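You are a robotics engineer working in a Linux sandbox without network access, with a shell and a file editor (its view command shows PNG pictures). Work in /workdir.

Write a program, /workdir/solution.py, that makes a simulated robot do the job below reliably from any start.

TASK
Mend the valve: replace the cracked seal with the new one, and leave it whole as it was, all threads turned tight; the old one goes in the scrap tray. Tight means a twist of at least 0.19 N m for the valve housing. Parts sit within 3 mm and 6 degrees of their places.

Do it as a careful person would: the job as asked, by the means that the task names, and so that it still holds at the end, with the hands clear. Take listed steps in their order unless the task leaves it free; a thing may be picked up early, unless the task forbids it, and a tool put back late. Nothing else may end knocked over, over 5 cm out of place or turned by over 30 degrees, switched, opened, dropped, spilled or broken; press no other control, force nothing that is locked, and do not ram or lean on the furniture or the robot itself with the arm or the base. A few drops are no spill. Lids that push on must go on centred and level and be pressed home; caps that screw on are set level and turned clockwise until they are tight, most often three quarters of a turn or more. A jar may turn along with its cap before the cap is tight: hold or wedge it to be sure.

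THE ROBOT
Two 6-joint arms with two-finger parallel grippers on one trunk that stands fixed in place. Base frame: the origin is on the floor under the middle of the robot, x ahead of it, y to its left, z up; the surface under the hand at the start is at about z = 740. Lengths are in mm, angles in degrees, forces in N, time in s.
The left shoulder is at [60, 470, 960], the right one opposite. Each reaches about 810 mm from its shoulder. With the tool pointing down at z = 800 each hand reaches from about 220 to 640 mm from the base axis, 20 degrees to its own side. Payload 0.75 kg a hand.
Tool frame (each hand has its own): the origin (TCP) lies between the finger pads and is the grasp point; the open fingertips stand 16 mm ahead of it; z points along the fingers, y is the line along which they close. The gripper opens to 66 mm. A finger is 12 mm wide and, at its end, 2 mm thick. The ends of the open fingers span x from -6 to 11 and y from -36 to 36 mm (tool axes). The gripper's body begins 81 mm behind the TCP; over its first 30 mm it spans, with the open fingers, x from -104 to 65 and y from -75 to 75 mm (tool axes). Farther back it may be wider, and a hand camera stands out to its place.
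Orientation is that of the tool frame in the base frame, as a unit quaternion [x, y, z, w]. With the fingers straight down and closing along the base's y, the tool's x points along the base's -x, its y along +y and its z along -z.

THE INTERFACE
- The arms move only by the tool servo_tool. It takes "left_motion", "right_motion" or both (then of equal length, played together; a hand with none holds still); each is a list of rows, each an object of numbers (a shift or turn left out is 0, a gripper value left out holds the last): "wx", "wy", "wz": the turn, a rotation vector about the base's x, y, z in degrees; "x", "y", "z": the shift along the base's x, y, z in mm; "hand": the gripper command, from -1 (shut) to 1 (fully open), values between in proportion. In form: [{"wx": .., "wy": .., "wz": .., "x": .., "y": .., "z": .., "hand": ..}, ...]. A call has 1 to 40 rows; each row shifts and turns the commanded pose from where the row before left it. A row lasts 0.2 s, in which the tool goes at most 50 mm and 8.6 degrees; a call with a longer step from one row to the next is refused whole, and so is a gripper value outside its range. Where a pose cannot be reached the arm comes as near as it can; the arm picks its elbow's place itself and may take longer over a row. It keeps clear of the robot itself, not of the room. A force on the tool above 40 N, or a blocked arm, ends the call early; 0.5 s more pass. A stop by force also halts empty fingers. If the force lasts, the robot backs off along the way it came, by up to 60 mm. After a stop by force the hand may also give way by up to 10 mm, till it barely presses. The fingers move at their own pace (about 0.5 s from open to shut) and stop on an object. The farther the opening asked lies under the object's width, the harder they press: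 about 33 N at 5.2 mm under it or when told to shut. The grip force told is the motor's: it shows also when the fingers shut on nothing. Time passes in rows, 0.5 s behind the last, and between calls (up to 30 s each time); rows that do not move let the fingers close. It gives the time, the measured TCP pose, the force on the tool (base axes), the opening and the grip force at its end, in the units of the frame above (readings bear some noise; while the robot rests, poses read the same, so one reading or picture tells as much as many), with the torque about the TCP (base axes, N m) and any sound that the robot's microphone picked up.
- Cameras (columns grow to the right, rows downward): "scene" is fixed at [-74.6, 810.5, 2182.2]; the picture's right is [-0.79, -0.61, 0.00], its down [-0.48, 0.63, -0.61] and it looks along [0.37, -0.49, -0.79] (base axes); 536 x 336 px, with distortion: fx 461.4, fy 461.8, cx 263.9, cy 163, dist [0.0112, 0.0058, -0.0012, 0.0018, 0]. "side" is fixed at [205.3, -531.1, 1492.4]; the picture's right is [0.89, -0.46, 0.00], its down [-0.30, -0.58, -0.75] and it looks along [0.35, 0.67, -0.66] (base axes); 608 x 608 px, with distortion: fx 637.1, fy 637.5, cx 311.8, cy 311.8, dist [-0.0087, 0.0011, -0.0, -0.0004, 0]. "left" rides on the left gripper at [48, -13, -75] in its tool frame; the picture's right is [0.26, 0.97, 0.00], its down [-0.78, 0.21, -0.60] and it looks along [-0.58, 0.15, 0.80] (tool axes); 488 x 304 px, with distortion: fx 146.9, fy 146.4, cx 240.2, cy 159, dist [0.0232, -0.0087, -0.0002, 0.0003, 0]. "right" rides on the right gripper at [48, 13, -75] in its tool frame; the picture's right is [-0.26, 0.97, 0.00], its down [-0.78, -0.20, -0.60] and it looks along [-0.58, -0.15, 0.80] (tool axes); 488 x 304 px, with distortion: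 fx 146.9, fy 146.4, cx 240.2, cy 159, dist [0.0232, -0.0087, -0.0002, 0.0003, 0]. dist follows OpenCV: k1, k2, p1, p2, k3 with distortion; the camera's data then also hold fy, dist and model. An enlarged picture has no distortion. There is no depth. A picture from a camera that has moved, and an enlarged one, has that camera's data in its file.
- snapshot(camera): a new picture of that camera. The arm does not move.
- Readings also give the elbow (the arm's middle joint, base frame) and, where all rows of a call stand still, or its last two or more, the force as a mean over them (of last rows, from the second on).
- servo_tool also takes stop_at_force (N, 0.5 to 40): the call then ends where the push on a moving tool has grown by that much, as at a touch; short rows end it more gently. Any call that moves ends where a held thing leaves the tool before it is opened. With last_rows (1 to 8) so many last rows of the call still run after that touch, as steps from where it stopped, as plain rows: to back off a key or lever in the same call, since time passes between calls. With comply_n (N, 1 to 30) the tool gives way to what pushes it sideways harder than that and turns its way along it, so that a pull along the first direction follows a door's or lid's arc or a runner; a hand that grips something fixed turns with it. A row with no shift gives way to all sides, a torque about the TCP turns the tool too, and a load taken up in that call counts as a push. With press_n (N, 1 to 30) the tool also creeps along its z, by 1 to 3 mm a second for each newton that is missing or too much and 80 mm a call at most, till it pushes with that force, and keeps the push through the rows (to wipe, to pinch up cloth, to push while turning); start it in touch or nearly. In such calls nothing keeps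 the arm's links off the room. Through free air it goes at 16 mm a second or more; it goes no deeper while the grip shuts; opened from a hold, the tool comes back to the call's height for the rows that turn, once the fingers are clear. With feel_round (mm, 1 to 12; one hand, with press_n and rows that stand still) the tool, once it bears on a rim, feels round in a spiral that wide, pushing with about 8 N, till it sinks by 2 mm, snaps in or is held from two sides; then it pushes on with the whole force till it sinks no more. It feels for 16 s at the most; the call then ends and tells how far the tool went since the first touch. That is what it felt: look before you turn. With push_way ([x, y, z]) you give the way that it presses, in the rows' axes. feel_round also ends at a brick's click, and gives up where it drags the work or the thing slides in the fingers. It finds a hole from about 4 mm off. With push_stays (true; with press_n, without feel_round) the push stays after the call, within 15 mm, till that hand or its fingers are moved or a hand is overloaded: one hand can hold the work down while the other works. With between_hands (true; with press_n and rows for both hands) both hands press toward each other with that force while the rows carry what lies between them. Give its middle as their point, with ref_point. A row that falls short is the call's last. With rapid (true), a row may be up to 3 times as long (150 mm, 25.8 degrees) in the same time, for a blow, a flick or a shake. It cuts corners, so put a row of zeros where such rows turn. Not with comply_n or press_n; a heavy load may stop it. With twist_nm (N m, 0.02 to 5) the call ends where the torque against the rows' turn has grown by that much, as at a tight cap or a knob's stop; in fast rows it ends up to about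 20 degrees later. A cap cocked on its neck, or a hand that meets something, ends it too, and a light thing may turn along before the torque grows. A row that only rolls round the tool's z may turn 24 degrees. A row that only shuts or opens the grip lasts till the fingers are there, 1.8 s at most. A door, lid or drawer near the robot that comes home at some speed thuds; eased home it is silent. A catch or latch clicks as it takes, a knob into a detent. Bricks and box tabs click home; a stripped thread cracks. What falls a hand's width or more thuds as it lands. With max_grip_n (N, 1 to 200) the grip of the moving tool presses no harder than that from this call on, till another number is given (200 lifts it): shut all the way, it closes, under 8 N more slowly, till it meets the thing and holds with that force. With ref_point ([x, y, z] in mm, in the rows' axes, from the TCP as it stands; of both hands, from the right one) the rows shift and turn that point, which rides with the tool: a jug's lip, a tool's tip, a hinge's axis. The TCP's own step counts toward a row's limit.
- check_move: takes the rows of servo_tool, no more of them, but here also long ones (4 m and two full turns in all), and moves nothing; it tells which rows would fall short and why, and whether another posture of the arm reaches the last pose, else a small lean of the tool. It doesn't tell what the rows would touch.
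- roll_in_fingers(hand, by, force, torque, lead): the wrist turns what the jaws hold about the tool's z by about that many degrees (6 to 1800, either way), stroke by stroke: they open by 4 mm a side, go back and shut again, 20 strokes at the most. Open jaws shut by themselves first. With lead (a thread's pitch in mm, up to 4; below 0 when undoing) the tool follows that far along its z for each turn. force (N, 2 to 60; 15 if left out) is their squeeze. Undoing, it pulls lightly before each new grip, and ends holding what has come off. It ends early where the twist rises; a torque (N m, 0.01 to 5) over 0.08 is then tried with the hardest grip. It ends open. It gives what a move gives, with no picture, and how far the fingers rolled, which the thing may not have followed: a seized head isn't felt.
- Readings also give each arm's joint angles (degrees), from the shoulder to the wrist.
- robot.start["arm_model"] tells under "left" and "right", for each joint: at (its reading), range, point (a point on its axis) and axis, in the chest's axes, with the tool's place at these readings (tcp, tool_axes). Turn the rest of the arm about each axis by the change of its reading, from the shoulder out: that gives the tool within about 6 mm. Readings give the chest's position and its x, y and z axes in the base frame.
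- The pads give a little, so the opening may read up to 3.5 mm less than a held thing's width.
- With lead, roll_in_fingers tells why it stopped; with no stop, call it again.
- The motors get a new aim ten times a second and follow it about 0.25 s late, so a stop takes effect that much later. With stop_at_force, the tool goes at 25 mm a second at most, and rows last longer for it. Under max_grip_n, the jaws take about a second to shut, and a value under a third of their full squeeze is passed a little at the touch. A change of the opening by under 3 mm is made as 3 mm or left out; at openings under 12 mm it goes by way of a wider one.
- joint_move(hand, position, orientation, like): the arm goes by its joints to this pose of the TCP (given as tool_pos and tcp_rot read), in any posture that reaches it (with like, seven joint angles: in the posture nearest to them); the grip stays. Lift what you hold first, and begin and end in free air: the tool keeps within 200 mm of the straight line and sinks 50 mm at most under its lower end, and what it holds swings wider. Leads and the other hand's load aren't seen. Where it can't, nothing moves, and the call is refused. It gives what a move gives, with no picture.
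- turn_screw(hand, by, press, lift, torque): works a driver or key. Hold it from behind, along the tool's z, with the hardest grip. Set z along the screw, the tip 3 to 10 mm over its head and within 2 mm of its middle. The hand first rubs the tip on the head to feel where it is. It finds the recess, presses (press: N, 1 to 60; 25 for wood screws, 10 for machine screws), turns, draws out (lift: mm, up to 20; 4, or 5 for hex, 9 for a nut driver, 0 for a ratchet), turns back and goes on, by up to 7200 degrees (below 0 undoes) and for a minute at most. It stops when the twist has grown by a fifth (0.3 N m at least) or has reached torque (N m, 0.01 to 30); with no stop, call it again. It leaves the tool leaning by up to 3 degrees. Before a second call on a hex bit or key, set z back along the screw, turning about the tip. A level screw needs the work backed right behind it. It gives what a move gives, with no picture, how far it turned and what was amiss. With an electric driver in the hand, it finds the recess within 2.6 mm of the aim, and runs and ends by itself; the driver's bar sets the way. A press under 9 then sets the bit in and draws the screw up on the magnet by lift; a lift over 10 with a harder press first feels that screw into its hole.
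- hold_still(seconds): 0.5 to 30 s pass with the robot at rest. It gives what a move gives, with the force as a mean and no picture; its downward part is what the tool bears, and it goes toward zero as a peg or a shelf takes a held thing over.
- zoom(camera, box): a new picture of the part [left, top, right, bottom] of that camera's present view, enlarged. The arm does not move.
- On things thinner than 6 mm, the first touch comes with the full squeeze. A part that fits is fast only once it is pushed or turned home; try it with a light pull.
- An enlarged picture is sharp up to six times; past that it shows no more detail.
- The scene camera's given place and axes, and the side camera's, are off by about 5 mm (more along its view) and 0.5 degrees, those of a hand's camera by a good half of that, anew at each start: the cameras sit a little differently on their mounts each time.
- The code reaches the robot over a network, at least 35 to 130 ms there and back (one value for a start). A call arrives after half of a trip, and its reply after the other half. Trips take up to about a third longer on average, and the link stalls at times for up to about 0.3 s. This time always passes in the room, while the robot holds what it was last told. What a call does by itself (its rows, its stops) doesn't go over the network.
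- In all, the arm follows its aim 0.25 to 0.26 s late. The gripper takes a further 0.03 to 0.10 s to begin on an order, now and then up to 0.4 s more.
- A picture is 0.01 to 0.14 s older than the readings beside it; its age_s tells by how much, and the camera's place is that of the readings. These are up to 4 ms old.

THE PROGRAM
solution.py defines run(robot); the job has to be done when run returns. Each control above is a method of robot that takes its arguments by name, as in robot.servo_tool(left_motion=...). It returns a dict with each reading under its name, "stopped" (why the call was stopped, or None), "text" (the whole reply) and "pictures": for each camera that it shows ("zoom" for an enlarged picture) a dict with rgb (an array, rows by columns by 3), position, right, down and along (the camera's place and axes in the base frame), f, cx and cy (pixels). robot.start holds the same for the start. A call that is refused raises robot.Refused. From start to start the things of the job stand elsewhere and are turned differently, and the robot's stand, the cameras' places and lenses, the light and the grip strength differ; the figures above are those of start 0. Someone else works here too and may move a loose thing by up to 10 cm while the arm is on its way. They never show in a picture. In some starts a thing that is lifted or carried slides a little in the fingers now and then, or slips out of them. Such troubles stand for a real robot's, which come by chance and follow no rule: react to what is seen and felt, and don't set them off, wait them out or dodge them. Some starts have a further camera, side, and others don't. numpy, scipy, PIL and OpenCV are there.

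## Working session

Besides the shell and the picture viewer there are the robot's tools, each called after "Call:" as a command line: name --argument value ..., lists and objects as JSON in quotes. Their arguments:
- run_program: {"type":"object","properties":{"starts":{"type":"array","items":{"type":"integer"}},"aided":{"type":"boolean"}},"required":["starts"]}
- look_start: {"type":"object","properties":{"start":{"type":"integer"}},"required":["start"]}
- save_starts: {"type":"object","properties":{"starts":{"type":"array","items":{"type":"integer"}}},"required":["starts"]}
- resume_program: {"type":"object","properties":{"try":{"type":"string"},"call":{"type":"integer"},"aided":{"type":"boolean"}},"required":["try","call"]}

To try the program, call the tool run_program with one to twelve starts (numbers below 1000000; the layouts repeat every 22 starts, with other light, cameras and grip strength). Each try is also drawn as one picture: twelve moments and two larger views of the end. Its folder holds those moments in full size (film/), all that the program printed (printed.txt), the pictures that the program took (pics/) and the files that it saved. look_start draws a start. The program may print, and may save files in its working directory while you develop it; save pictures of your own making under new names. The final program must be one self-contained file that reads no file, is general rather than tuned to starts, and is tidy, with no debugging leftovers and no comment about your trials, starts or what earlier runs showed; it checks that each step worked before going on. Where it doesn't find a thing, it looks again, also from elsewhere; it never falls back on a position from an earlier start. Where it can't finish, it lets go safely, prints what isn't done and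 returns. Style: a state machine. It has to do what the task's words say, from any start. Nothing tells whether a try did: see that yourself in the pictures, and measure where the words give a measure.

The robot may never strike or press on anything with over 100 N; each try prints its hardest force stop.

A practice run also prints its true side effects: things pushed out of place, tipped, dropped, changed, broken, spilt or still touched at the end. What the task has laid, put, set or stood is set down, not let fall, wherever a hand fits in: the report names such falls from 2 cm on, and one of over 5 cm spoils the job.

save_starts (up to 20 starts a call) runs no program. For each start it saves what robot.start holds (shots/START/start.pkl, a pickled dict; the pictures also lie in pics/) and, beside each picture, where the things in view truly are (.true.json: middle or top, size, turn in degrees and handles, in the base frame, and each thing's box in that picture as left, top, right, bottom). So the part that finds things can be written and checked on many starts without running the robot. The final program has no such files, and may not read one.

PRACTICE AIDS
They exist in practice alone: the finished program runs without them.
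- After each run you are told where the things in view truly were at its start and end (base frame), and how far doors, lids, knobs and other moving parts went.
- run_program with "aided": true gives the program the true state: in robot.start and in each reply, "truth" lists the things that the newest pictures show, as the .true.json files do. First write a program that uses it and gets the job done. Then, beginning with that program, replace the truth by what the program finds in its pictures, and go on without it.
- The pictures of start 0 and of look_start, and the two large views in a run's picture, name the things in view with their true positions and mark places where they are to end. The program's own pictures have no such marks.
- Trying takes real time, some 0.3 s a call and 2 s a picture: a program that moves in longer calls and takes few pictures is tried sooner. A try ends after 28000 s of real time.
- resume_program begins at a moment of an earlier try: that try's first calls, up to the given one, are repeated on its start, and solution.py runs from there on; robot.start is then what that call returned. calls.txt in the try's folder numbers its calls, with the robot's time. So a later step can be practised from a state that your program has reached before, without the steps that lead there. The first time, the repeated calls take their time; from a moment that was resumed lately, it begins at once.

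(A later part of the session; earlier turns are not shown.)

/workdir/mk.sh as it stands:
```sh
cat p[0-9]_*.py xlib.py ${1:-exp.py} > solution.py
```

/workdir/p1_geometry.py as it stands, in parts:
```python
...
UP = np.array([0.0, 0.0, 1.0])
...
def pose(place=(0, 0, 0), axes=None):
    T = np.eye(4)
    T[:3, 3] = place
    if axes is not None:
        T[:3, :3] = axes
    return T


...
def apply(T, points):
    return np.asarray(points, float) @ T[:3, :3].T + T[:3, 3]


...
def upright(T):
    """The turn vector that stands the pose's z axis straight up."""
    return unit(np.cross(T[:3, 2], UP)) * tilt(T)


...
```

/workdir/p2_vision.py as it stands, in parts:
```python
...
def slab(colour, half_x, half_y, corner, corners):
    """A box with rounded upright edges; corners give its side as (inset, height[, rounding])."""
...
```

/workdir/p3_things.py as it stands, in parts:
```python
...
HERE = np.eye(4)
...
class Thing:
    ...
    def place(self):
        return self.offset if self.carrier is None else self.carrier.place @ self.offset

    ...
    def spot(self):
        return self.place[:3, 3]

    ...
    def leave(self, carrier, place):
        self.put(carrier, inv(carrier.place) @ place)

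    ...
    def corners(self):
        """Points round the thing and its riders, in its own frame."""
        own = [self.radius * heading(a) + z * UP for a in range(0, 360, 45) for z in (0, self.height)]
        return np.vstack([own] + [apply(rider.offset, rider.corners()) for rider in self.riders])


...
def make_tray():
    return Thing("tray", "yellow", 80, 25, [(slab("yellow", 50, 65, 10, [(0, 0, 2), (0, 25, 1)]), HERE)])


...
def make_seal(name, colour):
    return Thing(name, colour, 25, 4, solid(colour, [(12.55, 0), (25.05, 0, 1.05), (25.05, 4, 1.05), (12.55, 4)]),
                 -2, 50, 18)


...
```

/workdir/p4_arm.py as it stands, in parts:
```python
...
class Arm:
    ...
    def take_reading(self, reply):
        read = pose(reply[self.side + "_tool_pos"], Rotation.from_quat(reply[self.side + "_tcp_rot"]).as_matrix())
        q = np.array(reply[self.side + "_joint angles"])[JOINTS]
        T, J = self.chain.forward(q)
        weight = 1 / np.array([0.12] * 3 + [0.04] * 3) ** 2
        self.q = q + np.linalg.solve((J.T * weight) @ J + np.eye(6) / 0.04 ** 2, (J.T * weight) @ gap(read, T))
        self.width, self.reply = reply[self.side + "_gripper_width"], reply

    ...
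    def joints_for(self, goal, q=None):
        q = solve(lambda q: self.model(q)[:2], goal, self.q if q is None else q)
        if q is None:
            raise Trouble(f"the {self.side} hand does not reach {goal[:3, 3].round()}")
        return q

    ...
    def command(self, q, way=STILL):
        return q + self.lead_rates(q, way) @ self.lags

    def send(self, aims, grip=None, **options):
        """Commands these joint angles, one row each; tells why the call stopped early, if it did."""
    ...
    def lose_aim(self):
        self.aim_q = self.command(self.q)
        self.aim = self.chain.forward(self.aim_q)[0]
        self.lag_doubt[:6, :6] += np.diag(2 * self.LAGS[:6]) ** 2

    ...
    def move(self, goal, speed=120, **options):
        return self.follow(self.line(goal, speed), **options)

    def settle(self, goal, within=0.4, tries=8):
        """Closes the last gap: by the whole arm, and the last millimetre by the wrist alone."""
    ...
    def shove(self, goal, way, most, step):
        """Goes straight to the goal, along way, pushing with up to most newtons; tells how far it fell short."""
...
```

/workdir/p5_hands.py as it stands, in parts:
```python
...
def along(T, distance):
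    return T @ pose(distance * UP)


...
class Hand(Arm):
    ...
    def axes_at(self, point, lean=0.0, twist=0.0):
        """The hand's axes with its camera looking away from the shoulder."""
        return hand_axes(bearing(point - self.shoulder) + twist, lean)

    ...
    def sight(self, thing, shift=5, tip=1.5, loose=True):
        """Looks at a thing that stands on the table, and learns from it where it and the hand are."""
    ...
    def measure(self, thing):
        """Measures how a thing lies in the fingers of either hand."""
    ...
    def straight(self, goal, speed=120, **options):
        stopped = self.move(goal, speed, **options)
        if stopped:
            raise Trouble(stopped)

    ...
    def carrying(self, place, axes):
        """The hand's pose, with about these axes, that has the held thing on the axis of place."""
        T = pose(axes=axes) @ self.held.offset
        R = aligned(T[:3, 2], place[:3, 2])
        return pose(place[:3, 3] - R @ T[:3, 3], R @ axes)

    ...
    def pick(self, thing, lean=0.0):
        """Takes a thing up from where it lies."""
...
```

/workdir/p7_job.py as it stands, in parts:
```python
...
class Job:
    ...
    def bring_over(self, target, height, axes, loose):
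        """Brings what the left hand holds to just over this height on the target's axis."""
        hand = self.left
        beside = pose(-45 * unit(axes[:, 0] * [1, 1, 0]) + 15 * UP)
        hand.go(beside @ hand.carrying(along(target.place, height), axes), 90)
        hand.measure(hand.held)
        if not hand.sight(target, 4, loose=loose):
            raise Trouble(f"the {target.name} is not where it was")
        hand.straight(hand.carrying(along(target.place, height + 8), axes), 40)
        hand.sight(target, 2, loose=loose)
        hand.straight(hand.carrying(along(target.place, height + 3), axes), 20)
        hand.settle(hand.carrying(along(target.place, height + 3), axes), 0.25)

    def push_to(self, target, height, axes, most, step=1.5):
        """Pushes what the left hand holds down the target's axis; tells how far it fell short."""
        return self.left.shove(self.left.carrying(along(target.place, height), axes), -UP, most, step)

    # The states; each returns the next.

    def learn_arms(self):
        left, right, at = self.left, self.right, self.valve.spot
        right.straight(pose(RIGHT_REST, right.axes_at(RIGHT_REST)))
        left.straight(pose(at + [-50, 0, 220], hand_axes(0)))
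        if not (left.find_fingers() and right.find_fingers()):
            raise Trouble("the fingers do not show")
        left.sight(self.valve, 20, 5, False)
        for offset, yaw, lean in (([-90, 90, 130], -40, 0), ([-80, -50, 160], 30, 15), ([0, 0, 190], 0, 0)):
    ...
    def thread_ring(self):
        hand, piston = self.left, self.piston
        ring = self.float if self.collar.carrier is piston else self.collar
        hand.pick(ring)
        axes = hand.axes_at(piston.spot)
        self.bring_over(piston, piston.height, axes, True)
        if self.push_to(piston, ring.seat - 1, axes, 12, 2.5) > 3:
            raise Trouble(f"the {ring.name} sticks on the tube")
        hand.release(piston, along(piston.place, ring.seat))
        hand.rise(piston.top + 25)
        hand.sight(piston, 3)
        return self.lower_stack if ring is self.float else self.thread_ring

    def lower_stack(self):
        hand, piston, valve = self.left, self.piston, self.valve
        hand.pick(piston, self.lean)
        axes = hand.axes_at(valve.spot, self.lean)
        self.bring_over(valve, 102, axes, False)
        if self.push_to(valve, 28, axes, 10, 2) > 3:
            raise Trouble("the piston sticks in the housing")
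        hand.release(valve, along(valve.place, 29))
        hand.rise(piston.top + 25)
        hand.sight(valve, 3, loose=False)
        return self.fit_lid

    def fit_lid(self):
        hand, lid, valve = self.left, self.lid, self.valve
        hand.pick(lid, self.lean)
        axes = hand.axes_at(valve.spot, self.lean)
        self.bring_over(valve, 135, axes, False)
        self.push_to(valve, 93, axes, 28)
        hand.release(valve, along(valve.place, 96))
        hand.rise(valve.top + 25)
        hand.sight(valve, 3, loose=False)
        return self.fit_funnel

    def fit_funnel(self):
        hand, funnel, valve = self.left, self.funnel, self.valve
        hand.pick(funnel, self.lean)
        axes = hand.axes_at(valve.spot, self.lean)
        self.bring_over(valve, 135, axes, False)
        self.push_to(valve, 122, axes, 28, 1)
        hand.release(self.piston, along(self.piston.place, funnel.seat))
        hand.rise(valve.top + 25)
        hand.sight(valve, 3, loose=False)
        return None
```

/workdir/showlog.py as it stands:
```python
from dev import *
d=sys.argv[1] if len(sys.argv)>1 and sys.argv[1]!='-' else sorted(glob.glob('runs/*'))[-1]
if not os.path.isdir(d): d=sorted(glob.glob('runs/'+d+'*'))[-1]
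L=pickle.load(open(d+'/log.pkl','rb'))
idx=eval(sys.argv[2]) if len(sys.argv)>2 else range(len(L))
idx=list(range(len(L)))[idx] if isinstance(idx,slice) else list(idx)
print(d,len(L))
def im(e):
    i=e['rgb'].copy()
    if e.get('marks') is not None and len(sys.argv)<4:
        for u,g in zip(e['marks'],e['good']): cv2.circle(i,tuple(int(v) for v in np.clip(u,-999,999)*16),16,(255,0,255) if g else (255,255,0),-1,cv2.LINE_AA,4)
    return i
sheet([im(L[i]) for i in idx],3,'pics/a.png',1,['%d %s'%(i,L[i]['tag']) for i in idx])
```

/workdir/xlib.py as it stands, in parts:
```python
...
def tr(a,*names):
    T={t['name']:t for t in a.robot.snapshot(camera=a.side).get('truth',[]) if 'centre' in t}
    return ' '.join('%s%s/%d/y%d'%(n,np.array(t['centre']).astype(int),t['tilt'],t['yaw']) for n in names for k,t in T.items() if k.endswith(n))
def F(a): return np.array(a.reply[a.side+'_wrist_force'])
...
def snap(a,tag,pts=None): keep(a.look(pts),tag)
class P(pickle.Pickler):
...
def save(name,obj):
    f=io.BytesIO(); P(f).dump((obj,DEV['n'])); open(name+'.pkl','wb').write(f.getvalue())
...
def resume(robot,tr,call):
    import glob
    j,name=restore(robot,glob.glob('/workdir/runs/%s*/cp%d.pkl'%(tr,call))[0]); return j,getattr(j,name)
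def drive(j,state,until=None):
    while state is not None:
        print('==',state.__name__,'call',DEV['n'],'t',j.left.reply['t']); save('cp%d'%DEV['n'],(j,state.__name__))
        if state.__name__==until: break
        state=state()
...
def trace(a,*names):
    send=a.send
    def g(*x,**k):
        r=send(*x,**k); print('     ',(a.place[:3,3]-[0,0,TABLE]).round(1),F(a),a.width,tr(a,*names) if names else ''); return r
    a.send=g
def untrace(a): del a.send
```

Call:
resume_program --try "053_start3" --call 370 --aided true

```text
start 3: the program ran to its end; ended at 772 s after 100 calls; force stops 3, the hardest at 43 N; side effects: fv seal is still touched; picture: runs/054_start3/film.png
truly, at the start (base frame, mm): valve piston middle [520.0, 310.0, 822.0], turned -90.0 degrees; new seal middle [368.0, 131.0, 762.0], turned -86.0 degrees; backing collar middle [520.0, 310.0, 799.0], turned -90.0 degrees; valve housing middle [520.0, 310.0, 804.0], turned -90.0 degrees; housing lid middle [520.0, 310.0, 845.0], turned -90.0 degrees; overflow funnel middle [520.0, 310.0, 884.0], turned -90.0 degrees; cracked seal middle [520.0, 310.0, 789.0], turned -90.0 degrees; scrap top [520.0, -180.0, 744.0], turned -90.0 degrees; seal stand middle [368.0, 131.0, 753.0], turned -86.0 degrees; scrap tray middle [520.0, -180.0, 752.0], turned -90.0 degrees
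truly, at the end (base frame, mm): valve piston middle [301.0, 277.0, 793.0], turned -112.0 degrees; new seal middle [302.0, 277.0, 760.0], turned -77.0 degrees; backing collar middle [393.0, 490.0, 748.0], turned -91.0 degrees; valve housing middle [520.0, 310.0, 804.0], turned -90.0 degrees; housing lid middle [352.0, 611.0, 749.0], turned -68.0 degrees; overflow funnel middle [432.0, 570.0, 759.0], turned -56.0 degrees; cracked seal middle [518.0, -169.0, 746.0], turned 178.0 degrees; scrap top [520.0, -169.0, 744.0], turned -90.0 degrees; seal stand middle [368.0, 131.0, 753.0], turned -86.0 degrees; scrap tray middle [520.0, -169.0, 752.0], turned -90.0 degrees
   #0 l piston 0.71 n259 [ 0.4 -0.6  0.1 -0.3 -0.2] err [0.4 0.1 0.1] tilt 0.3/0
   close new seal at [ 0.6 -0.8 -1.6] -> [ 0.3 -0.3 -1.5] w 48.3 F [ 6.  -3.3 -2.3] [ 4.5 -3.   0.2]
   shove 42 calls, short 0.2 F [-1.2  1.1  0.3]
      [303.3 275.9  24.6] [-2.8  4.2 11.6] 48.3 
      [303.4 275.9  24.4] [-4.1  2.4 11.7] 48.3 
      [303.3 276.2  24.3] [ 1.3 -1.  12.8] 48.3 
      [301.7 277.5  24.1] [-4.3  3.2 13.8] 48.3 
      [301.8 277.4  24. ] [ 0.1 -1.5 17.4] 48.3 
      [302.  277.4  23.2] [-0.9 -0.1 18.8] 48.3 
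      [302.2 277.1  21.8] [ 0.7  0.  19. ] 48.3 
      [302.5 276.9  20.5] [ 2.2 -1.4 20.5] 48.3 
      [302.4 276.9  18.6] [-7.5  7.4 17.8] 48.3 
      [302.5 276.8  17.6] [ 4.  -2.3 19.4] 48.3 
      [302.3 276.9  16.8] [-4.7  3.  20.8] 48.3 
      [302.4 276.8  16.8] [-8.8  9.8 22.9] 48.3 
      [302.5 276.8  16.7] [-2.3  4.1 26.9] 48.1 
      [302.5 276.8  16.7] [-0.6  0.7 29.5] 48.1 
      [302.5 276.8  16.7] [-1.3 -0.3 32. ] 48.1 
      [302.6 276.7  16.8] [ 1.5  1.8 36.4] 48.1 
      [302.7 276.7  16.7] [ 0.6  0.6 37.6] 48.1 
      [302.7 276.6  16.7] [ 0.8 -0.1 38.1] 48.1 
      [301.9 276.4  17.2] [-6.6  4.9 -0.3] 48.1 
   shove 19 calls, short 3.7 F [-6.6  4.9 -0.3]
new seal[302 278 761]/0/y-77 piston[302 278 793]/0/y-111
   #2 l new seal 0.93 n169 [ 0.3  0.8  0.2 -0.  -0.5] err [-0.2 -0.4 -0.1] tilt 0.3/0
[301.82 277.56 758.93]
   ! call 455 servo_tool  stopped in row 2 (left hand): the force on the tool passed its limit at 40 N (the readings 
   ! call 462 servo_tool  stopped in row 2 (left hand): the force on the tool passed its limit at 43 N (the readings 
   ! call 468 servo_tool  stopped in row 2 (left hand): the force on the tool passed its limit at 43 N (the readings 
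   shove 30 calls, short 3.6 F [-3.4  2.1  0.5]
new seal[302 277 760]/1/y-77 piston[301 277 793]/0/y-112
```

View /workdir/pics/a.png

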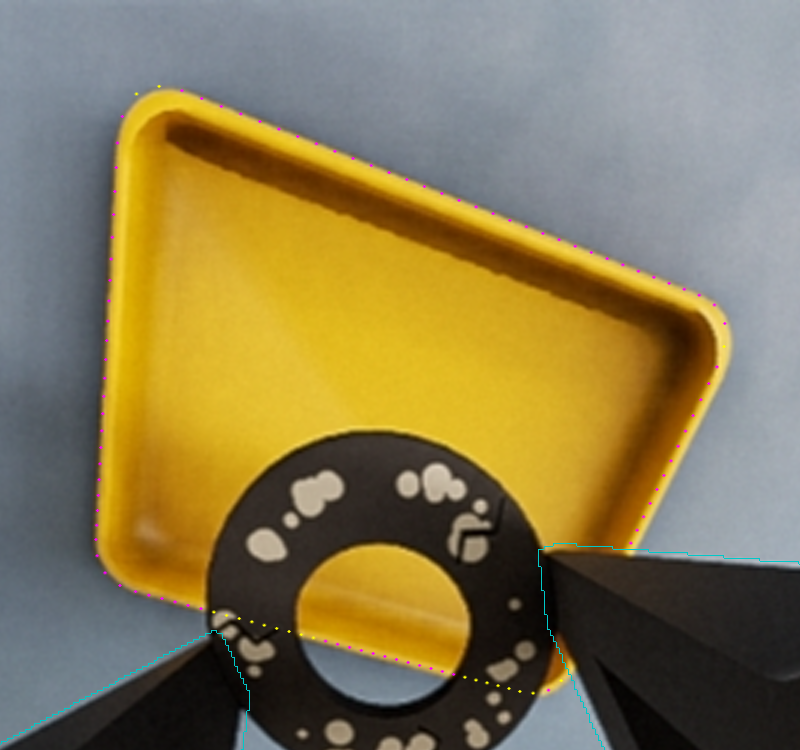

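```bash
cd /workdir && python3 - <<'E'
s=open('p3_things.py').read()
s=s.replace('''[(slab("yellow", 50, 65, 10, [(0, 0, 2), (0, 25, 1)]), HERE)]''','''[(slab("wood", 50, 65, 10, [(0, 0, 2), (0, 25, 1)]), HERE)]''')
s=s.replace("                 -2, 50, 18)","                 -0.7, 50, 18)")
open('p3_things.py','w').write(s)
s=open('p7_job.py').read()
s=s.replace("""        hand.sight(target, 2, loose=loose)
""","")
open('p7_job.py','w').write(s)
E
cat > exp.py <<'E'
def test(robot):
    j,s=resume(robot,'053',432); L=j.left; P=j.piston; ring=j.collar
    L.pick(ring); A=L.axes_at(P.spot); j.bring_over(P,106,A,True); print(tr(L,'collar','piston')); save('cp%d'%DEV['n'],(j,'strip')); print(DEV['n'])
    trace(L,'collar','piston'); j.push_to(P,80,A,8,2.5); untrace(L); snap(L,'a',apply(ring.place,ring.corners()*1.3))
    for tw in (11,0,5,17,22):
        A=L.axes_at(P.spot,0,tw); L.straight(L.carrying(along(P.place,103),A),20,free=False); print(tw,j.push_to(P,85,A,8,2.5),tr(L,'collar','piston'))
E
sh mk.sh
```

```text
(no output)
```

Call:
resume_program --try "053_start3" --call 432 --aided true

```text
start 3: the program ran to its end; ended at 870 s after 111 calls; force stops 0; side effects: fv backing is still touched; picture: runs/055_start3/film.png
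truly, at the start (base frame, mm): valve piston middle [520.0, 310.0, 822.0], turned -90.0 degrees; new seal middle [368.0, 131.0, 762.0], turned -86.0 degrees; backing collar middle [520.0, 310.0, 799.0], turned -90.0 degrees; valve housing middle [520.0, 310.0, 804.0], turned -90.0 degrees; housing lid middle [520.0, 310.0, 845.0], turned -90.0 degrees; overflow funnel middle [520.0, 310.0, 884.0], turned -90.0 degrees; cracked seal middle [520.0, 310.0, 789.0], turned -90.0 degrees; scrap top [520.0, -180.0, 744.0], turned -90.0 degrees; seal stand middle [368.0, 131.0, 753.0], turned -86.0 degrees; scrap tray middle [520.0, -180.0, 752.0], turned -90.0 degrees
truly, at the end (base frame, mm): valve piston middle [314.0, 274.0, 795.0], turned -93.0 degrees; new seal middle [320.0, 273.0, 764.0], turned -58.0 degrees; backing collar middle [304.0, 277.0, 849.0], turned -114.0 degrees; valve float middle [442.0, 661.0, 752.0], turned -69.0 degrees; valve housing middle [520.0, 310.0, 804.0], turned -90.0 degrees; housing lid middle [352.0, 611.0, 749.0], turned -68.0 degrees; overflow funnel middle [432.0, 570.0, 759.0], turned -56.0 degrees; cracked seal middle [518.0, -169.0, 746.0], turned 178.0 degrees; scrap top [520.0, -169.0, 744.0], turned -90.0 degrees; seal stand middle [368.0, 131.0, 753.0], turned -86.0 degrees; scrap tray middle [520.0, -169.0, 752.0], turned -90.0 degrees
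   #0 l collar 0.91 n253 [ 0.2  1.  -0.4  0.   0.4] err [-0.5  0.5 -0.4] tilt 0.4/0
   #1 l collar 0.94 n343 [-0.2 -0.   0.2 -0.1  0.1] err [-0.3  0.4  0.2] tilt 0.1/0
   close collar at [0.1 0.1 5.8] -> [0.2 0.3 5.9] w 32.8 F [-0.3 -0.4 -1.8] [ 3.5 -0.8  0.1]
   #2 l collar 0.89 n286 [ 0.8  0.1  0.3 -0.1 -0.1] err [-0.7  0.5  0.4] tilt 0.1/0
   #3 l piston 0.99 n207 [ 0.1  0.1  0.3  0.3 -0.1] err [-0.5  0.7  0.3] tilt 0.3/0
collar[304 277 856]/0/y-133 piston[304 277 793]/0/y-112
461
      [302.8 278.1 110.4] [0.9 1.  4.7] 32.8 collar[303 278 853]/0/y-133 piston[304 277 793]/0/y-112
      [303.  277.4 107.9] [ 3.5 -0.3  7.3] 32.8 collar[303 278 850]/0/y-133 piston[304 277 793]/0/y-112
      [302.8 277.7 105.5] [ 2.7 -1.2  6.1] 32.8 collar[303 278 848]/0/y-133 piston[304 277 793]/0/y-112
      [302.8 277.  102.5] [1.9 0.6 6.4] 32.8 collar[303 277 845]/0/y-133 piston[304 277 793]/0/y-112
      [302.1 277.5  99.8] [ 0.8 -1.9  5.7] 32.8 collar[303 277 842]/0/y-133 piston[304 277 793]/0/y-112
      [302.4 277.2  96.4] [-7.7  7.5  1.8] 32.8 collar[303 277 839]/0/y-133 piston[304 277 793]/0/y-112
      [303.3 276.8  93.9] [ 2.  -0.2  6.5] 32.8 collar[304 277 836]/1/y-133 piston[304 277 793]/0/y-112
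      [302.3 277.5  90.1] [-1.  -0.9  4.7] 32.8 collar[303 277 833]/0/y-133 piston[304 277 793]/0/y-112
      [304.3 277.8  86.8] [ 1.7 -0.5  6.6] 32.8 collar[305 278 829]/0/y-133 piston[304 277 793]/0/y-112
      [303.2 276.7  86.3] [ 9.8 -7.1 -4.3] 32.8 collar[304 277 829]/0/y-133 piston[304 277 793]/0/y-112
      [302.3 277.   85.4] [ 4.7 -3.1 -0.5] 32.8 collar[303 277 828]/0/y-133 piston[304 277 793]/0/y-112
      [301.9 276.9  85.4] [ 1.2 -1.2 -2.9] 32.8 collar[302 277 828]/0/y-133 piston[303 277 793]/0/y-112
   shove 24 calls, short -0.2 F [ 1.2 -1.2 -2.9]
   shove 11 calls, short -2.0 F [ 0.5 -1.  -2. ]
11 -1.9582599383406887 collar[305 277 831]/8/y-125 piston[306 276 793]/2/y-112
   shove 9 calls, short 15.0 F [ 2.4 -0.8 -0.5]
0 15.015825418066697 collar[304 277 849]/10/y-136 piston[310 271 794]/7/y-114
   shove 9 calls, short 15.4 F [ 2.1 -1.8 -0.5]
5 15.441564142701282 collar[304 277 849]/10/y-131 piston[312 272 795]/9/y-109
   shove 9 calls, short 15.6 F [ 2.1 -1.3 -0.1]
17 15.585366303782962 collar[304 277 849]/10/y-119 piston[314 274 795]/10/y-97
   shove 9 calls, short 15.5 F [ 6.  -5.1  2.5]
22 15.509190480271059 collar[304 277 849]/11/y-114 piston[314 274 795]/11/y-93
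```

```bash
cd /workdir && cat > exp.py <<'E'
def test(robot):
    j,s=resume(robot,'055',461); L=j.left; P=j.piston; ring=j.collar; A=L.axes_at(P.spot); DEV['quiet']=True
    X=-A[:,0]; Y=A[:,1]
    for d in (0*X,0.8*X,-0.8*X,0.8*Y,-0.8*Y,1.4*X,-1.4*X,1.4*Y,-1.4*Y,2*X,-2*Y):
        j.bring_over(P,106,A,True); c=lambda h: pose(d)@L.carrying(along(P.place,h),A)
        L.straight(c(108),15); L.settle(c(108),0.2); a=ring.spot-P.spot
        L.straight(c(102.5),8,free=False); b=ring.spot-P.spot; f=F(L)
        print(d[:2],'from',a,'to',b,f,tr(L,'collar','piston'))
        L.straight(c(112),10,free=False)
E
sh mk.sh
```

```text
(no output)
```

Call:
resume_program --try "055_start3" --call 461 --aided true

```text
start 3: the program ran to its end; ended at 1092 s after 189 calls; force stops 0; side effects: fv backing is still touched; picture: runs/056_start3/film.png
truly, at the start (base frame, mm): valve piston middle [520.0, 310.0, 822.0], turned -90.0 degrees; new seal middle [368.0, 131.0, 762.0], turned -86.0 degrees; backing collar middle [520.0, 310.0, 799.0], turned -90.0 degrees; valve housing middle [520.0, 310.0, 804.0], turned -90.0 degrees; housing lid middle [520.0, 310.0, 845.0], turned -90.0 degrees; overflow funnel middle [520.0, 310.0, 884.0], turned -90.0 degrees; cracked seal middle [520.0, 310.0, 789.0], turned -90.0 degrees; scrap top [520.0, -180.0, 744.0], turned -90.0 degrees; seal stand middle [368.0, 131.0, 753.0], turned -86.0 degrees; scrap tray middle [520.0, -180.0, 752.0], turned -90.0 degrees
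truly, at the end (base frame, mm): valve piston middle [304.0, 277.0, 793.0], turned -112.0 degrees; new seal middle [304.0, 277.0, 761.0], turned -77.0 degrees; backing collar middle [303.0, 275.0, 860.0], turned -134.0 degrees; valve housing middle [520.0, 310.0, 804.0], turned -90.0 degrees; housing lid middle [352.0, 611.0, 749.0], turned -68.0 degrees; overflow funnel middle [432.0, 570.0, 759.0], turned -56.0 degrees; cracked seal middle [518.0, -169.0, 746.0], turned 178.0 degrees; scrap top [520.0, -169.0, 744.0], turned -90.0 degrees; seal stand middle [368.0, 131.0, 753.0], turned -86.0 degrees; scrap tray middle [520.0, -169.0, 752.0], turned -90.0 degrees
[ 0. -0.] from [ -0.19  -0.11 108.29] to [ -0.02   0.65 102.45] [-0.5  2.2 -1.7] collar[303 278 850]/0/y-133 piston[304 277 793]/0/y-112
[ 0.63 -0.5 ] from [  0.49  -0.56 107.12] to [  1.15  -0.86 102.53] [ 5.2 -3.9 -2.6] collar[305 276 851]/0/y-133 piston[304 277 793]/0/y-112
[-0.63  0.5 ] from [ -0.6    0.59 109.32] to [ -0.33   0.54 101.44] [-0.1  0.  -2.9] collar[303 278 850]/0/y-133 piston[304 277 793]/0/y-112
[0.5  0.63] from [  0.42   0.47 107.83] to [ -0.86   1.74 102.01] [-0.1  0.6 -2.5] collar[303 279 850]/0/y-133 piston[304 278 793]/1/y-112
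[-0.5  -0.63] from [ -0.09  -0.85 107.83] to [ -1.76   0.14 101.39] [-3.4  1.4 -5.1] collar[302 277 850]/1/y-134 piston[303 277 793]/1/y-112
[ 1.1  -0.87] from [  1.07  -0.76 108.  ] to [  0.47  -0.84 102.5 ] [-0.3  0.3 -2. ] collar[304 276 851]/0/y-134 piston[304 277 793]/0/y-112
[-1.1   0.87] from [ -0.7    0.96 108.72] to [ -0.3    0.37 101.74] [ 5.9 -5.2 -0.2] collar[303 277 850]/0/y-134 piston[304 277 793]/0/y-112
[0.87 1.1 ] from [  0.91   1.01 108.42] to [ -0.31   1.84 101.88] [-3.6  2.1 -2.5] collar[303 279 850]/0/y-134 piston[304 278 793]/1/y-112
[-0.87 -1.1 ] from [ -0.14  -1.14 109.62] to [ -0.95  -0.78 101.13] [ 5.1 -4.6 -1.9] collar[303 276 849]/0/y-134 piston[304 277 793]/0/y-112
[ 1.57 -1.24] from [  1.43  -1.29 107.13] to [  1.29  -1.76 102.99] [ 0.4 -0.5 -3.1] collar[305 276 851]/0/y-134 piston[304 277 793]/1/y-112
[-1.24 -1.57] from [ -2.13  -1.08 109.06] to [ -1.54  -2.08 102.01] [-1.2 -0.2 -4.4] collar[302 275 850]/0/y-134 piston[303 276 793]/1/y-112
```

```bash
cd /workdir && cat >> xlib.py <<'E'
def resync(j,robot):
    for a in (j.left,j.right): a.take_reading(robot.start); a.lose_aim()
E
cat > exp.py <<'E'
def test(robot):
    j,s=resume(robot,'053',432); resync(j,robot); L=j.left; P=j.piston; ring=j.collar; A=L.axes_at(P.spot)
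    ring.leave(L,pose(L.place[:3,3]-[0,0,6.5])); print(tr(L,'collar','piston')); L.measure(ring); L.measure(ring); print(ring.spot-P.spot,upright(ring.place),'X',-A[:,0])
    for i in range(3):
        L.straight(L.carrying(pose([*P.spot[:2],ring.spot[2]]),A),20,free=False); print(tr(L,'collar','piston'))
        trace(L,'collar','piston'); r=j.push_to(P,85,A,8,2.5); untrace(L); L.measure(ring)
        if r<3: break
E
sh mk.sh; tail -1 runs/053_start3/calls.txt
```

```text
462 787.0 s servo_tool
```

Call:
resume_program --try "053_start3" --call 462 --aided true

```text
start 3: the program ran to its end; ended at 825 s after 60 calls; force stops 0; side effects: fv backing is still touched; picture: runs/057_start3/film.png
truly, at the start (base frame, mm): valve piston middle [520.0, 310.0, 822.0], turned -90.0 degrees; new seal middle [368.0, 131.0, 762.0], turned -86.0 degrees; backing collar middle [520.0, 310.0, 799.0], turned -90.0 degrees; valve housing middle [520.0, 310.0, 804.0], turned -90.0 degrees; housing lid middle [520.0, 310.0, 845.0], turned -90.0 degrees; overflow funnel middle [520.0, 310.0, 884.0], turned -90.0 degrees; cracked seal middle [520.0, 310.0, 789.0], turned -90.0 degrees; scrap top [520.0, -180.0, 744.0], turned -90.0 degrees; seal stand middle [368.0, 131.0, 753.0], turned -86.0 degrees; scrap tray middle [520.0, -180.0, 752.0], turned -90.0 degrees
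truly, at the end (base frame, mm): valve piston middle [306.0, 276.0, 793.0], turned -114.0 degrees; new seal middle [307.0, 277.0, 762.0], turned -79.0 degrees; backing collar middle [305.0, 276.0, 849.0], turned -137.0 degrees; valve housing middle [520.0, 310.0, 804.0], turned -90.0 degrees; housing lid middle [352.0, 611.0, 749.0], turned -68.0 degrees; overflow funnel middle [432.0, 570.0, 759.0], turned -56.0 degrees; cracked seal middle [518.0, -169.0, 746.0], turned 178.0 degrees; scrap top [520.0, -169.0, 744.0], turned -90.0 degrees; seal stand middle [368.0, 131.0, 753.0], turned -86.0 degrees; scrap tray middle [520.0, -169.0, 752.0], turned -90.0 degrees
793]/2/y-113
      [303.9 277.2 106.5] [-0.1  2.2 17.4] 32.8 collar[304 277 849]/1/y-135 piston[306 277 793]/1/y-112
      [304.1 276.8 106.6] [ 0.7 -0.2 20.8] 32.8 collar[304 277 849]/1/y-135 piston[306 277 793]/1/y-113
      [304.2 276.1 106.7] [-0.8 -1.9 -1.3] 32.8 collar[304 276 849]/1/y-136 piston[305 277 793]/1/y-113
   shove 16 calls, short 15.7 F [-0.8 -1.9 -1.3]
   #2 l collar 0.82 n229 [-0.   0.4  0.3  0.9 -0.1] err [-0.3  1.3 -0. ] tilt 0.5/1
collar[304 276 850]/1/y-135 piston[306 277 794]/1/y-112
      [304.6 276.4 106.5] [ 1.4 -3.1 13. ] 32.8 collar[305 277 848]/1/y-136 piston[305 277 793]/0/y-113
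      [304.8 276.3 106.4] [-1.7 -0.2 15. ] 32.8 collar[305 277 848]/1/y-136 piston[305 277 793]/0/y-113
      [304.5 276.3 106.3] [ 2.3 -0.9 14.3] 32.8 collar[305 277 848]/1/y-136 piston[305 277 793]/0/y-113
      [304.4 277.2 106.1] [ 1.8 -1.4 15. ] 32.8 collar[304 277 848]/3/y-137 piston[305 278 793]/1/y-113
      [304.4 277.3 106. ] [ 0.4  1.4 18.8] 32.8 collar[304 278 848]/3/y-137 piston[305 278 793]/1/y-113
      [304.1 276.  106. ] [ 0.5  1.1 19.5] 32.5 collar[304 276 848]/3/y-137 piston[304 277 793]/0/y-113
      [304.1 276.  106. ] [-1.6  0.1 18.9] 32.5 collar[304 276 848]/3/y-137 piston[304 277 793]/0/y-113
      [304.2 275.8 106.2] [ 0.5 -0.6 -0.6] 32.5 collar[304 276 848]/3/y-137 piston[305 277 793]/0/y-113
   shove 16 calls, short 15.4 F [ 0.5 -0.6 -0.6]
   #3 l collar 0.79 n220 [-0.6  0.4  0.6  2.7  3.3] err [-0.5  0.9  1. ] tilt 4.0/3
collar[305 276 849]/2/y-137 piston[308 277 794]/2/y-113
      [305.6 276.  106.7] [ 1.3  3.1 10.7] 32.5 collar[306 276 849]/1/y-137 piston[308 277 793]/2/y-113
      [305.4 276.1 106.6] [ 2.8  0.  13.6] 32.5 collar[305 276 849]/1/y-137 piston[308 277 793]/1/y-113
      [305.2 276.5 106.3] [ 0.8  1.4 14.3] 32.5 collar[305 277 849]/1/y-137 piston[307 277 793]/1/y-113
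      [305.  276.5 106.3] [ 5.7 -1.2 20. ] 32.5 collar[305 277 849]/1/y-137 piston[306 277 793]/1/y-113
      [305.1 276.3 106.3] [ 1.3  1.9 19.1] 32.5 collar[305 277 849]/1/y-137 piston[306 277 793]/1/y-113
      [304.8 276.5 106.3] [ 3.2  1.  20.3] 32.5 collar[305 277 849]/1/y-137 piston[306 277 793]/1/y-113
      [304.9 276.4 106.2] [ 4.9 -2.  21.7] 32.5 collar[305 277 849]/1/y-137 piston[306 277 793]/1/y-113
      [304.8 275.8 106.5] [-2.1  0.1  0.6] 32.5 collar[305 276 849]/1/y-137 piston[306 276 793]/1/y-114
   shove 16 calls, short 16.3 F [-2.1  0.1  0.6]
   #4 l collar 0.77 n222 [ 0.1 -0.2 -0.1  0.1  0.3] err [-0.9  0.9  0.1] tilt 0.2/1
```

```bash
cd /workdir && head -8 runs/057_start3/printed.txt | cut -c1-200; python3 showlog.py 057 "[1,3,4]"
```

```text
collar[304 277 847]/7/y-135 piston[304 277 793]/1/y-112
   #0 l collar 0.80 n216 [-0.7  1.4  0.4  5.6  4.2] err [-0.2  0.6  0.5] tilt 7.0/7
   #1 l collar 0.79 n220 [-0.2  0.   0.3  0.   0.3] err [-0.3  0.6  0.7] tilt 7.1/7
[-0.36  0.54 99.8 ] [-5.57 -4.48  0.  ] X [ 0.78 -0.62 -0.  ]
collar[305 276 849]/2/y-135 piston[306 277 793]/2/y-112
      [305.2 277.1 107. ] [ 1.1 -1.9 12.8] 32.8 collar[305 277 849]/1/y-135 piston[307 277 793]/2/y-112
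      [305.2 276.7 106.9] [ 4.  -1.7 15.8] 32.8 collar[305 277 849]/1/y-135 piston[306 277 793]/1/y-113
      [305.1 277.  106.8] [ 4.8 -1.4 16.4] 32.8 collar[305 277 849]/1/y-135 piston[306 277 793]/1/y-112
runs/057_start3 5
```

View /workdir/pics/a.png

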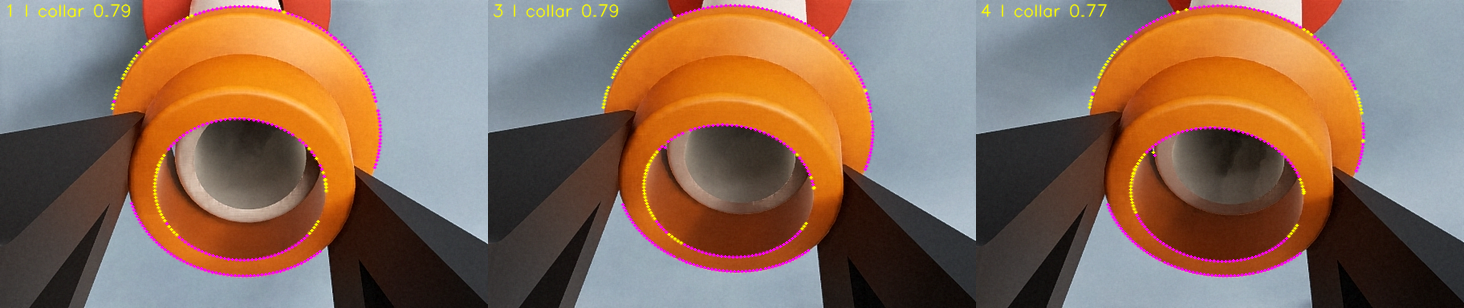

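```bash
cd /workdir && cat > exp.py <<'E'
def test(robot):
    j,s=resume(robot,'053',432); resync(j,robot); L=j.left; P=j.piston; ring=j.collar; A=L.axes_at(P.spot); DEV['quiet']=True
    ring.leave(L,pose(L.place[:3,3]-[0,0,6.5])); L.measure(ring); L.measure(ring)
    L.straight(L.carrying(pose([*P.spot[:2],ring.spot[2]-2]),A),20,free=False); print(tr(L,'collar','piston'))
    for tw in (4,8,12,16,22,30):
        A=L.axes_at(P.spot,0,tw); q=L.joints_for(L.carrying(along(P.place,95),A)); L.send([L.command(q,np.sign(q-L.q)*(abs(q-L.q)>.05))]*3)
        print(tw,ring.spot-P.spot,F(L),L.reply['left_moment'],tr(L,'collar','piston'))
        if ring.spot[2]-P.spot[2]<97: break
    print(j.push_to(P,60,A,8,2.5),tr(L,'collar','piston'))
E
sh mk.sh
```

```text
(no output)
```

Call:
resume_program --try "053_start3" --call 462 --aided true

```text
start 3: the program ran to its end; ended at 808 s after 25 calls; force stops 0; side effects: fv backing is still touched; picture: runs/058_start3/film.png
truly, at the start (base frame, mm): valve piston middle [520.0, 310.0, 822.0], turned -90.0 degrees; new seal middle [368.0, 131.0, 762.0], turned -86.0 degrees; backing collar middle [520.0, 310.0, 799.0], turned -90.0 degrees; valve housing middle [520.0, 310.0, 804.0], turned -90.0 degrees; housing lid middle [520.0, 310.0, 845.0], turned -90.0 degrees; overflow funnel middle [520.0, 310.0, 884.0], turned -90.0 degrees; cracked seal middle [520.0, 310.0, 789.0], turned -90.0 degrees; scrap top [520.0, -180.0, 744.0], turned -90.0 degrees; seal stand middle [368.0, 131.0, 753.0], turned -86.0 degrees; scrap tray middle [520.0, -180.0, 752.0], turned -90.0 degrees
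truly, at the end (base frame, mm): valve piston middle [305.0, 278.0, 793.0], turned -85.0 degrees; new seal middle [304.0, 278.0, 761.0], turned -50.0 degrees; backing collar middle [305.0, 277.0, 848.0], turned -107.0 degrees; valve float middle [442.0, 661.0, 752.0], turned -69.0 degrees; valve housing middle [520.0, 310.0, 804.0], turned -90.0 degrees; housing lid middle [352.0, 611.0, 749.0], turned -68.0 degrees; overflow funnel middle [432.0, 570.0, 759.0], turned -56.0 degrees; cracked seal middle [518.0, -169.0, 746.0], turned 178.0 degrees; scrap top [520.0, -169.0, 744.0], turned -90.0 degrees; seal stand middle [368.0, 131.0, 753.0], turned -86.0 degrees; scrap tray middle [520.0, -169.0, 752.0], turned -90.0 degrees
collar[306 276 848]/1/y-135 piston[306 276 793]/0/y-113
4 [  2.89  -2.77 100.38] [ 2.7 -0.4 18.3] [0.37, 0.19, 0.04] collar[306 275 848]/1/y-132 piston[307 276 793]/0/y-109
8 [  4.1   -3.15 100.19] [ 1.4  0.1 18.5] [0.38, 0.01, -0.06] collar[308 274 848]/1/y-128 piston[307 275 793]/1/y-106
12 [  4.47  -2.94 100.19] [ 8.2 -5.3 18.3] [0.37, 0.09, 0.03] collar[308 275 848]/1/y-125 piston[308 275 793]/1/y-102
16 [  4.36  -2.81 100.08] [ 2.6  0.7 16.2] [0.02, -0.35, -0.01] collar[308 275 848]/1/y-121 piston[308 275 793]/1/y-98
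22 [ 4.06 -1.79 99.97] [ 1.5  2.4 14.7] [0.03, -0.32, -0.08] collar[308 276 848]/1/y-115 piston[308 276 793]/1/y-93
30 [  3.98  -1.67 100.  ] [ 2.3  1.8 16.5] [0.06, -0.16, 0.0] collar[308 276 848]/1/y-107 piston[308 276 793]/1/y-84
39.979344185743 collar[305 277 848]/1/y-107 piston[305 278 793]/0/y-85
```

```bash
cd /workdir && cat > exp.py <<'E'
def test(robot):
    j,s=resume(robot,'053',432); resync(j,robot); L=j.left; P=j.piston; ring=j.collar; A=L.axes_at(P.spot); DEV['quiet']=True
    ring.leave(L,pose(L.place[:3,3]-[0,0,6.5])); L.measure(ring); L.measure(ring)
    X=-A[:,0]; Y=A[:,1]
    def to(d,h,tw=0,n=3):
        q=L.joints_for(pose(d)@L.carrying(along(P.place,h),L.axes_at(P.spot,0,tw))); L.send([L.command(q,np.sign(q-L.q)*(abs(q-L.q)>.05))]*n)
        print(np.round(d[:2],1),h,tw,ring.spot-P.spot,F(L),tr(L,'collar','piston'))
    to(0*X,100)
    for d in (3*X,-3*X,3*Y,-3*Y,0*X): to(d,96)
    for h in (101,103,105,108): to(0*X,h)
    for d in (3*X,-3*X,3*Y,-3*Y,0*X): to(d,105)
    to(0*X,105,11); to(0*X,101,11);to(0*X,97,11);to(0*X,93,11)
E
sh mk.sh
```

```text
(no output)
```

Call:
resume_program --try "053_start3" --call 462 --aided true

```text
start 3: the program crashed; ended at 809 s after 33 calls; force stops 0; side effects: fv backing is still touched; picture: runs/059_start3/film.png
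truly, at the start (base frame, mm): valve piston middle [520.0, 310.0, 822.0], turned -90.0 degrees; new seal middle [368.0, 131.0, 762.0], turned -86.0 degrees; backing collar middle [520.0, 310.0, 799.0], turned -90.0 degrees; valve housing middle [520.0, 310.0, 804.0], turned -90.0 degrees; housing lid middle [520.0, 310.0, 845.0], turned -90.0 degrees; overflow funnel middle [520.0, 310.0, 884.0], turned -90.0 degrees; cracked seal middle [520.0, 310.0, 789.0], turned -90.0 degrees; scrap top [520.0, -180.0, 744.0], turned -90.0 degrees; seal stand middle [368.0, 131.0, 753.0], turned -86.0 degrees; scrap tray middle [520.0, -180.0, 752.0], turned -90.0 degrees
truly, at the end (base frame, mm): valve piston middle [304.0, 281.0, 797.0], turned -113.0 degrees; new seal middle [304.0, 283.0, 765.0], turned -79.0 degrees; backing collar middle [304.0, 278.0, 853.0], turned -136.0 degrees; valve housing middle [520.0, 310.0, 804.0], turned -90.0 degrees; housing lid middle [352.0, 611.0, 749.0], turned -68.0 degrees; overflow funnel middle [432.0, 570.0, 759.0], turned -56.0 degrees; cracked seal middle [518.0, -169.0, 746.0], turned 178.0 degrees; scrap top [520.0, -169.0, 744.0], turned -90.0 degrees; seal stand middle [368.0, 131.0, 753.0], turned -86.0 degrees; scrap tray middle [520.0, -169.0, 752.0], turned -90.0 degrees
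 [-3.8  2.9 13.5] collar[305 276 848]/2/y-136 piston[305 277 793]/1/y-113
[ 0. -0.] 101 0 [ -0.59  -0.01 101.01] [-5.7  4.4 -5.4] collar[303 277 849]/1/y-136 piston[303 279 793]/2/y-113
[ 0. -0.] 103 0 [ -0.39   0.09 102.92] [ -0.5  -1.2 -11.2] collar[304 277 851]/1/y-136 piston[304 280 796]/2/y-113
[ 0. -0.] 105 0 [ -0.26  -0.12 105.  ] [ -0.7  -0.9 -10.7] collar[304 277 853]/1/y-136 piston[304 280 798]/2/y-113
[ 0. -0.] 108 0 [ -0.84   0.15 108.76] [  0.7  -0.3 -11.1] collar[303 277 857]/1/y-136 piston[303 280 801]/2/y-113
[ 2.4 -1.9] 105 0 [  1.95  -1.3  103.58] [-8.4  6.4  1.5] collar[306 276 852]/1/y-136 piston[306 279 796]/2/y-113
[-2.4  1.9] 105 0 [ -1.74   1.26 106.03] [11.  -7.6 -5.7] collar[302 279 854]/1/y-136 piston[302 282 798]/2/y-113
[1.9 2.4] 105 0 [ -0.25   2.71 103.3 ] [-10.3   5.9   0.6] collar[304 280 851]/1/y-136 piston[303 283 796]/3/y-113
[-1.9 -2.4] 105 0 [ -1.34  -3.   106.7 ] [  1.8   0.7 -10.5] collar[302 274 855]/1/y-136 piston[303 278 799]/3/y-113
[ 0. -0.] 105 0 [  0.29   0.21 104.56] [ 1.3 -2.4  4.7] collar[304 278 853]/1/y-136 piston[304 281 797]/3/y-113
Traceback (most recent call last):
  File "solution.py", line 1260, in run
    try: test(robot)
         ~~~~^^^^^^^
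  File "solution.py", line 1301, in test
    to(0*X,105,11); to(0*X,101,11);to(0*X,97,11);to(0*X,93,11)
    ~~^^^^^^^^^^^^
  File "solution.py", line 1295, in to
    q=L.joints_for(pose(d)@L.carrying(along(P.place,h),L.axes_at(P.spot,0,tw))); L.send([L.command(q,np.sign(q-L.q)*(abs(q-L.q)>.05))]*n)
                                                                                 ~~~~~~^^^^^^^^^^^^^^^^^^^^^^^^^^^^^^^^^^^^^^^^^^^^^^^^^^
  File "solution.py", line 682, in send
    self.call("servo_tool", **{self.side + "_motion": rows}, **options)
    ~~~~~~~~~^^^^^^^^^^^^^^^^^^^^^^^^^^^^^^^^^^^^^^^^^^^^^^^^^^^^^^^^^^
  File "solution.py", line 587, in call
    reply = getattr(self.robot, name)(**arguments)
  File "solution.py", line 1220, in g
    DEV['n']+=1; r=f(*a,**kw)
                   ~^^^^^^^^^
Refused: row 1 steps farther than a row can; nothing moved
```

```bash
cd /workdir && cat > exp.py <<'E'
def test(robot):
    j,s=resume(robot,'055',461); L=j.left; P=j.piston; ring=j.collar; DEV['quiet']=True
    for tw in (10,7,13,10,4,16,32,-12,29,35,-9,-15,2,18,0,21,-1,22):
        A=L.axes_at(P.spot,0,tw); j.bring_over(P,106,A,True)
        r=j.push_to(P,80,A,6,2.5); a=tr(L,'collar','piston')
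        if r<3: L.shove(L.carrying(along(P.place,112),A),UP,6,2.5)
        b=tr(L,'collar','piston'); print(tw,'%.1f'%r,a,'|',b)
        if r>3 or DEV['truth']['valve piston']['centre'][2]>794: break
E
sh mk.sh
```

```text
(no output)
```

Call:
resume_program --try "055_start3" --call 461 --aided true

```text
start 3: the program ran to its end; ended at 838 s after 40 calls; force stops 0; side effects: fv backing is still touched; picture: runs/060_start3/film.png
truly, at the start (base frame, mm): valve piston middle [520.0, 310.0, 822.0], turned -90.0 degrees; new seal middle [368.0, 131.0, 762.0], turned -86.0 degrees; backing collar middle [520.0, 310.0, 799.0], turned -90.0 degrees; valve housing middle [520.0, 310.0, 804.0], turned -90.0 degrees; housing lid middle [520.0, 310.0, 845.0], turned -90.0 degrees; overflow funnel middle [520.0, 310.0, 884.0], turned -90.0 degrees; cracked seal middle [520.0, 310.0, 789.0], turned -90.0 degrees; scrap top [520.0, -180.0, 744.0], turned -90.0 degrees; seal stand middle [368.0, 131.0, 753.0], turned -86.0 degrees; scrap tray middle [520.0, -180.0, 752.0], turned -90.0 degrees
truly, at the end (base frame, mm): valve piston middle [307.0, 277.0, 805.0], turned -111.0 degrees; new seal middle [308.0, 278.0, 773.0], turned -77.0 degrees; backing collar middle [304.0, 276.0, 860.0], turned -123.0 degrees; valve float middle [442.0, 661.0, 752.0], turned -69.0 degrees; valve housing middle [520.0, 310.0, 804.0], turned -90.0 degrees; housing lid middle [352.0, 611.0, 749.0], turned -68.0 degrees; overflow funnel middle [432.0, 570.0, 759.0], turned -56.0 degrees; cracked seal middle [518.0, -169.0, 746.0], turned 178.0 degrees; scrap top [520.0, -169.0, 744.0], turned -90.0 degrees; seal stand middle [368.0, 131.0, 753.0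], turned -86.0 degrees; scrap tray middle [520.0, -169.0, 752.0], turned -90.0 degrees
10 -1.1 collar[303 277 827]/0/y-123 piston[304 277 793]/0/y-112 | collar[304 276 860]/1/y-123 piston[307 277 805]/2/y-111
```

```bash
cd /workdir && cat > exp.py <<'E'
def test(robot):
    j,s=resume(robot,'055',461); L=j.left; P=j.piston; ring=j.collar; DEV['quiet']=True
    def st():
        tr(L); T=DEV['truth']; c,p=T['backing collar'],T['valve piston']; return c['centre'][2]-8-p['centre'][2]+53,c['tilt'],p['tilt'],(c['yaw']-p['yaw'])
    A=L.axes_at(P.spot)
    for i,tw in enumerate((0,0,0,-2,-2,-2,10,10,5,5,15,15,-8,-8)):
        A=L.axes_at(P.spot,0,tw); c=lambda h: L.carrying(along(P.place,h),A)
        j.bring_over(P,106,A,True)
        L.move(c(80),60,free=False); a=st()
        if a[0]>90: print(i,'down hook',a); break
        for k in range(3):
            L.move(c(125),150,free=False); b=st()
            if b[0]>106: break
            L.move(c(85),40,free=False); print('   up hook',b,st())
        print(i,tw,a,b)
        if b[0]<106: break
E
sh mk.sh
```

```text
(no output)
```

Call:
resume_program --try "055_start3" --call 461 --aided true

```text
start 3: the program crashed; ended at 835 s after 32 calls; force stops 0; side effects: fv backing is still touched; picture: runs/061_start3/film.png
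truly, at the start (base frame, mm): valve piston middle [520.0, 310.0, 822.0], turned -90.0 degrees; new seal middle [368.0, 131.0, 762.0], turned -86.0 degrees; backing collar middle [520.0, 310.0, 799.0], turned -90.0 degrees; valve housing middle [520.0, 310.0, 804.0], turned -90.0 degrees; housing lid middle [520.0, 310.0, 845.0], turned -90.0 degrees; overflow funnel middle [520.0, 310.0, 884.0], turned -90.0 degrees; cracked seal middle [520.0, 310.0, 789.0], turned -90.0 degrees; scrap top [520.0, -180.0, 744.0], turned -90.0 degrees; seal stand middle [368.0, 131.0, 753.0], turned -86.0 degrees; scrap tray middle [520.0, -180.0, 752.0], turned -90.0 degrees
truly, at the end (base frame, mm): valve piston middle [404.0, 265.0, 759.0], turned -93.0 degrees; new seal middle [373.0, 269.0, 764.0], turned -98.0 degrees; backing collar middle [345.0, 248.0, 869.0], turned -133.0 degrees; valve housing middle [520.0, 310.0, 804.0], turned -90.0 degrees; housing lid middle [352.0, 611.0, 749.0], turned -68.0 degrees; overflow funnel middle [432.0, 570.0, 759.0], turned -56.0 degrees; cracked seal middle [518.0, -169.0, 746.0], turned 178.0 degrees; scrap top [520.0, -169.0, 744.0], turned -90.0 degrees; seal stand middle [368.0, 131.0, 753.0], turned -86.0 degrees; scrap tray middle [520.0, -169.0, 752.0], turned -90.0 degrees; leaflet middle [758.0, 148.0, 873.0], turned -97.0 degrees
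0 0 (79.0, 0, 0, -21.0) (124.0, 0, 0, -21.0)
1 0 (80.0, 0, 0, -21.0) (140.0, 0, 59, -29.0)
Traceback (most recent call last):
  File "solution.py", line 1260, in run
    try: test(robot)
         ~~~~^^^^^^^
  File "solution.py", line 1297, in test
    j.bring_over(P,106,A,True)
    ~~~~~~~~~~~~^^^^^^^^^^^^^^
  File "solution.py", line 1019, in bring_over
    raise Trouble(f"the {target.name} is not where it was")
<run_path>.Trouble: the piston is not where it was
```

```bash
cd /workdir && python3 - <<'E'
s=open('p7_job.py').read()
s=s.replace('''    # The states; each returns the next.
''','''    def slide_to(self, target, height, axes):
        """Like push_to for a loose fit: in one stroke, since parts that pause on the way tend to catch."""
        self.left.move(self.left.carrying(along(target.place, height), axes), 25, free=False, stop_at_force=15)
        return self.push_to(target, height, axes, 8, 2)

    # The states; each returns the next.
''')
s=s.replace("self.push_to(piston, ring.seat - 1, axes, 12, 2.5) > 3","self.slide_to(piston, ring.seat - 1, axes) > 3")
s=s.replace("self.push_to(valve, 28, axes, 10, 2) > 3","self.slide_to(valve, 28, axes) > 3")
s=s.replace("""        self.push_to(valve, 93, axes, 28)
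""","""        self.slide_to(valve, 104, axes)
        self.push_to(valve, 93, axes, 22)
""").replace("self.push_to(valve, 122, axes, 28, 1)","self.push_to(valve, 122, axes, 22, 1)")
open('p7_job.py','w').write(s)
E
cat > exp.py <<'E'
def test(robot):
    j,s=resume(robot,'053',370); drive(j,s)
E
sh mk.sh
```

```text
(no output)
```

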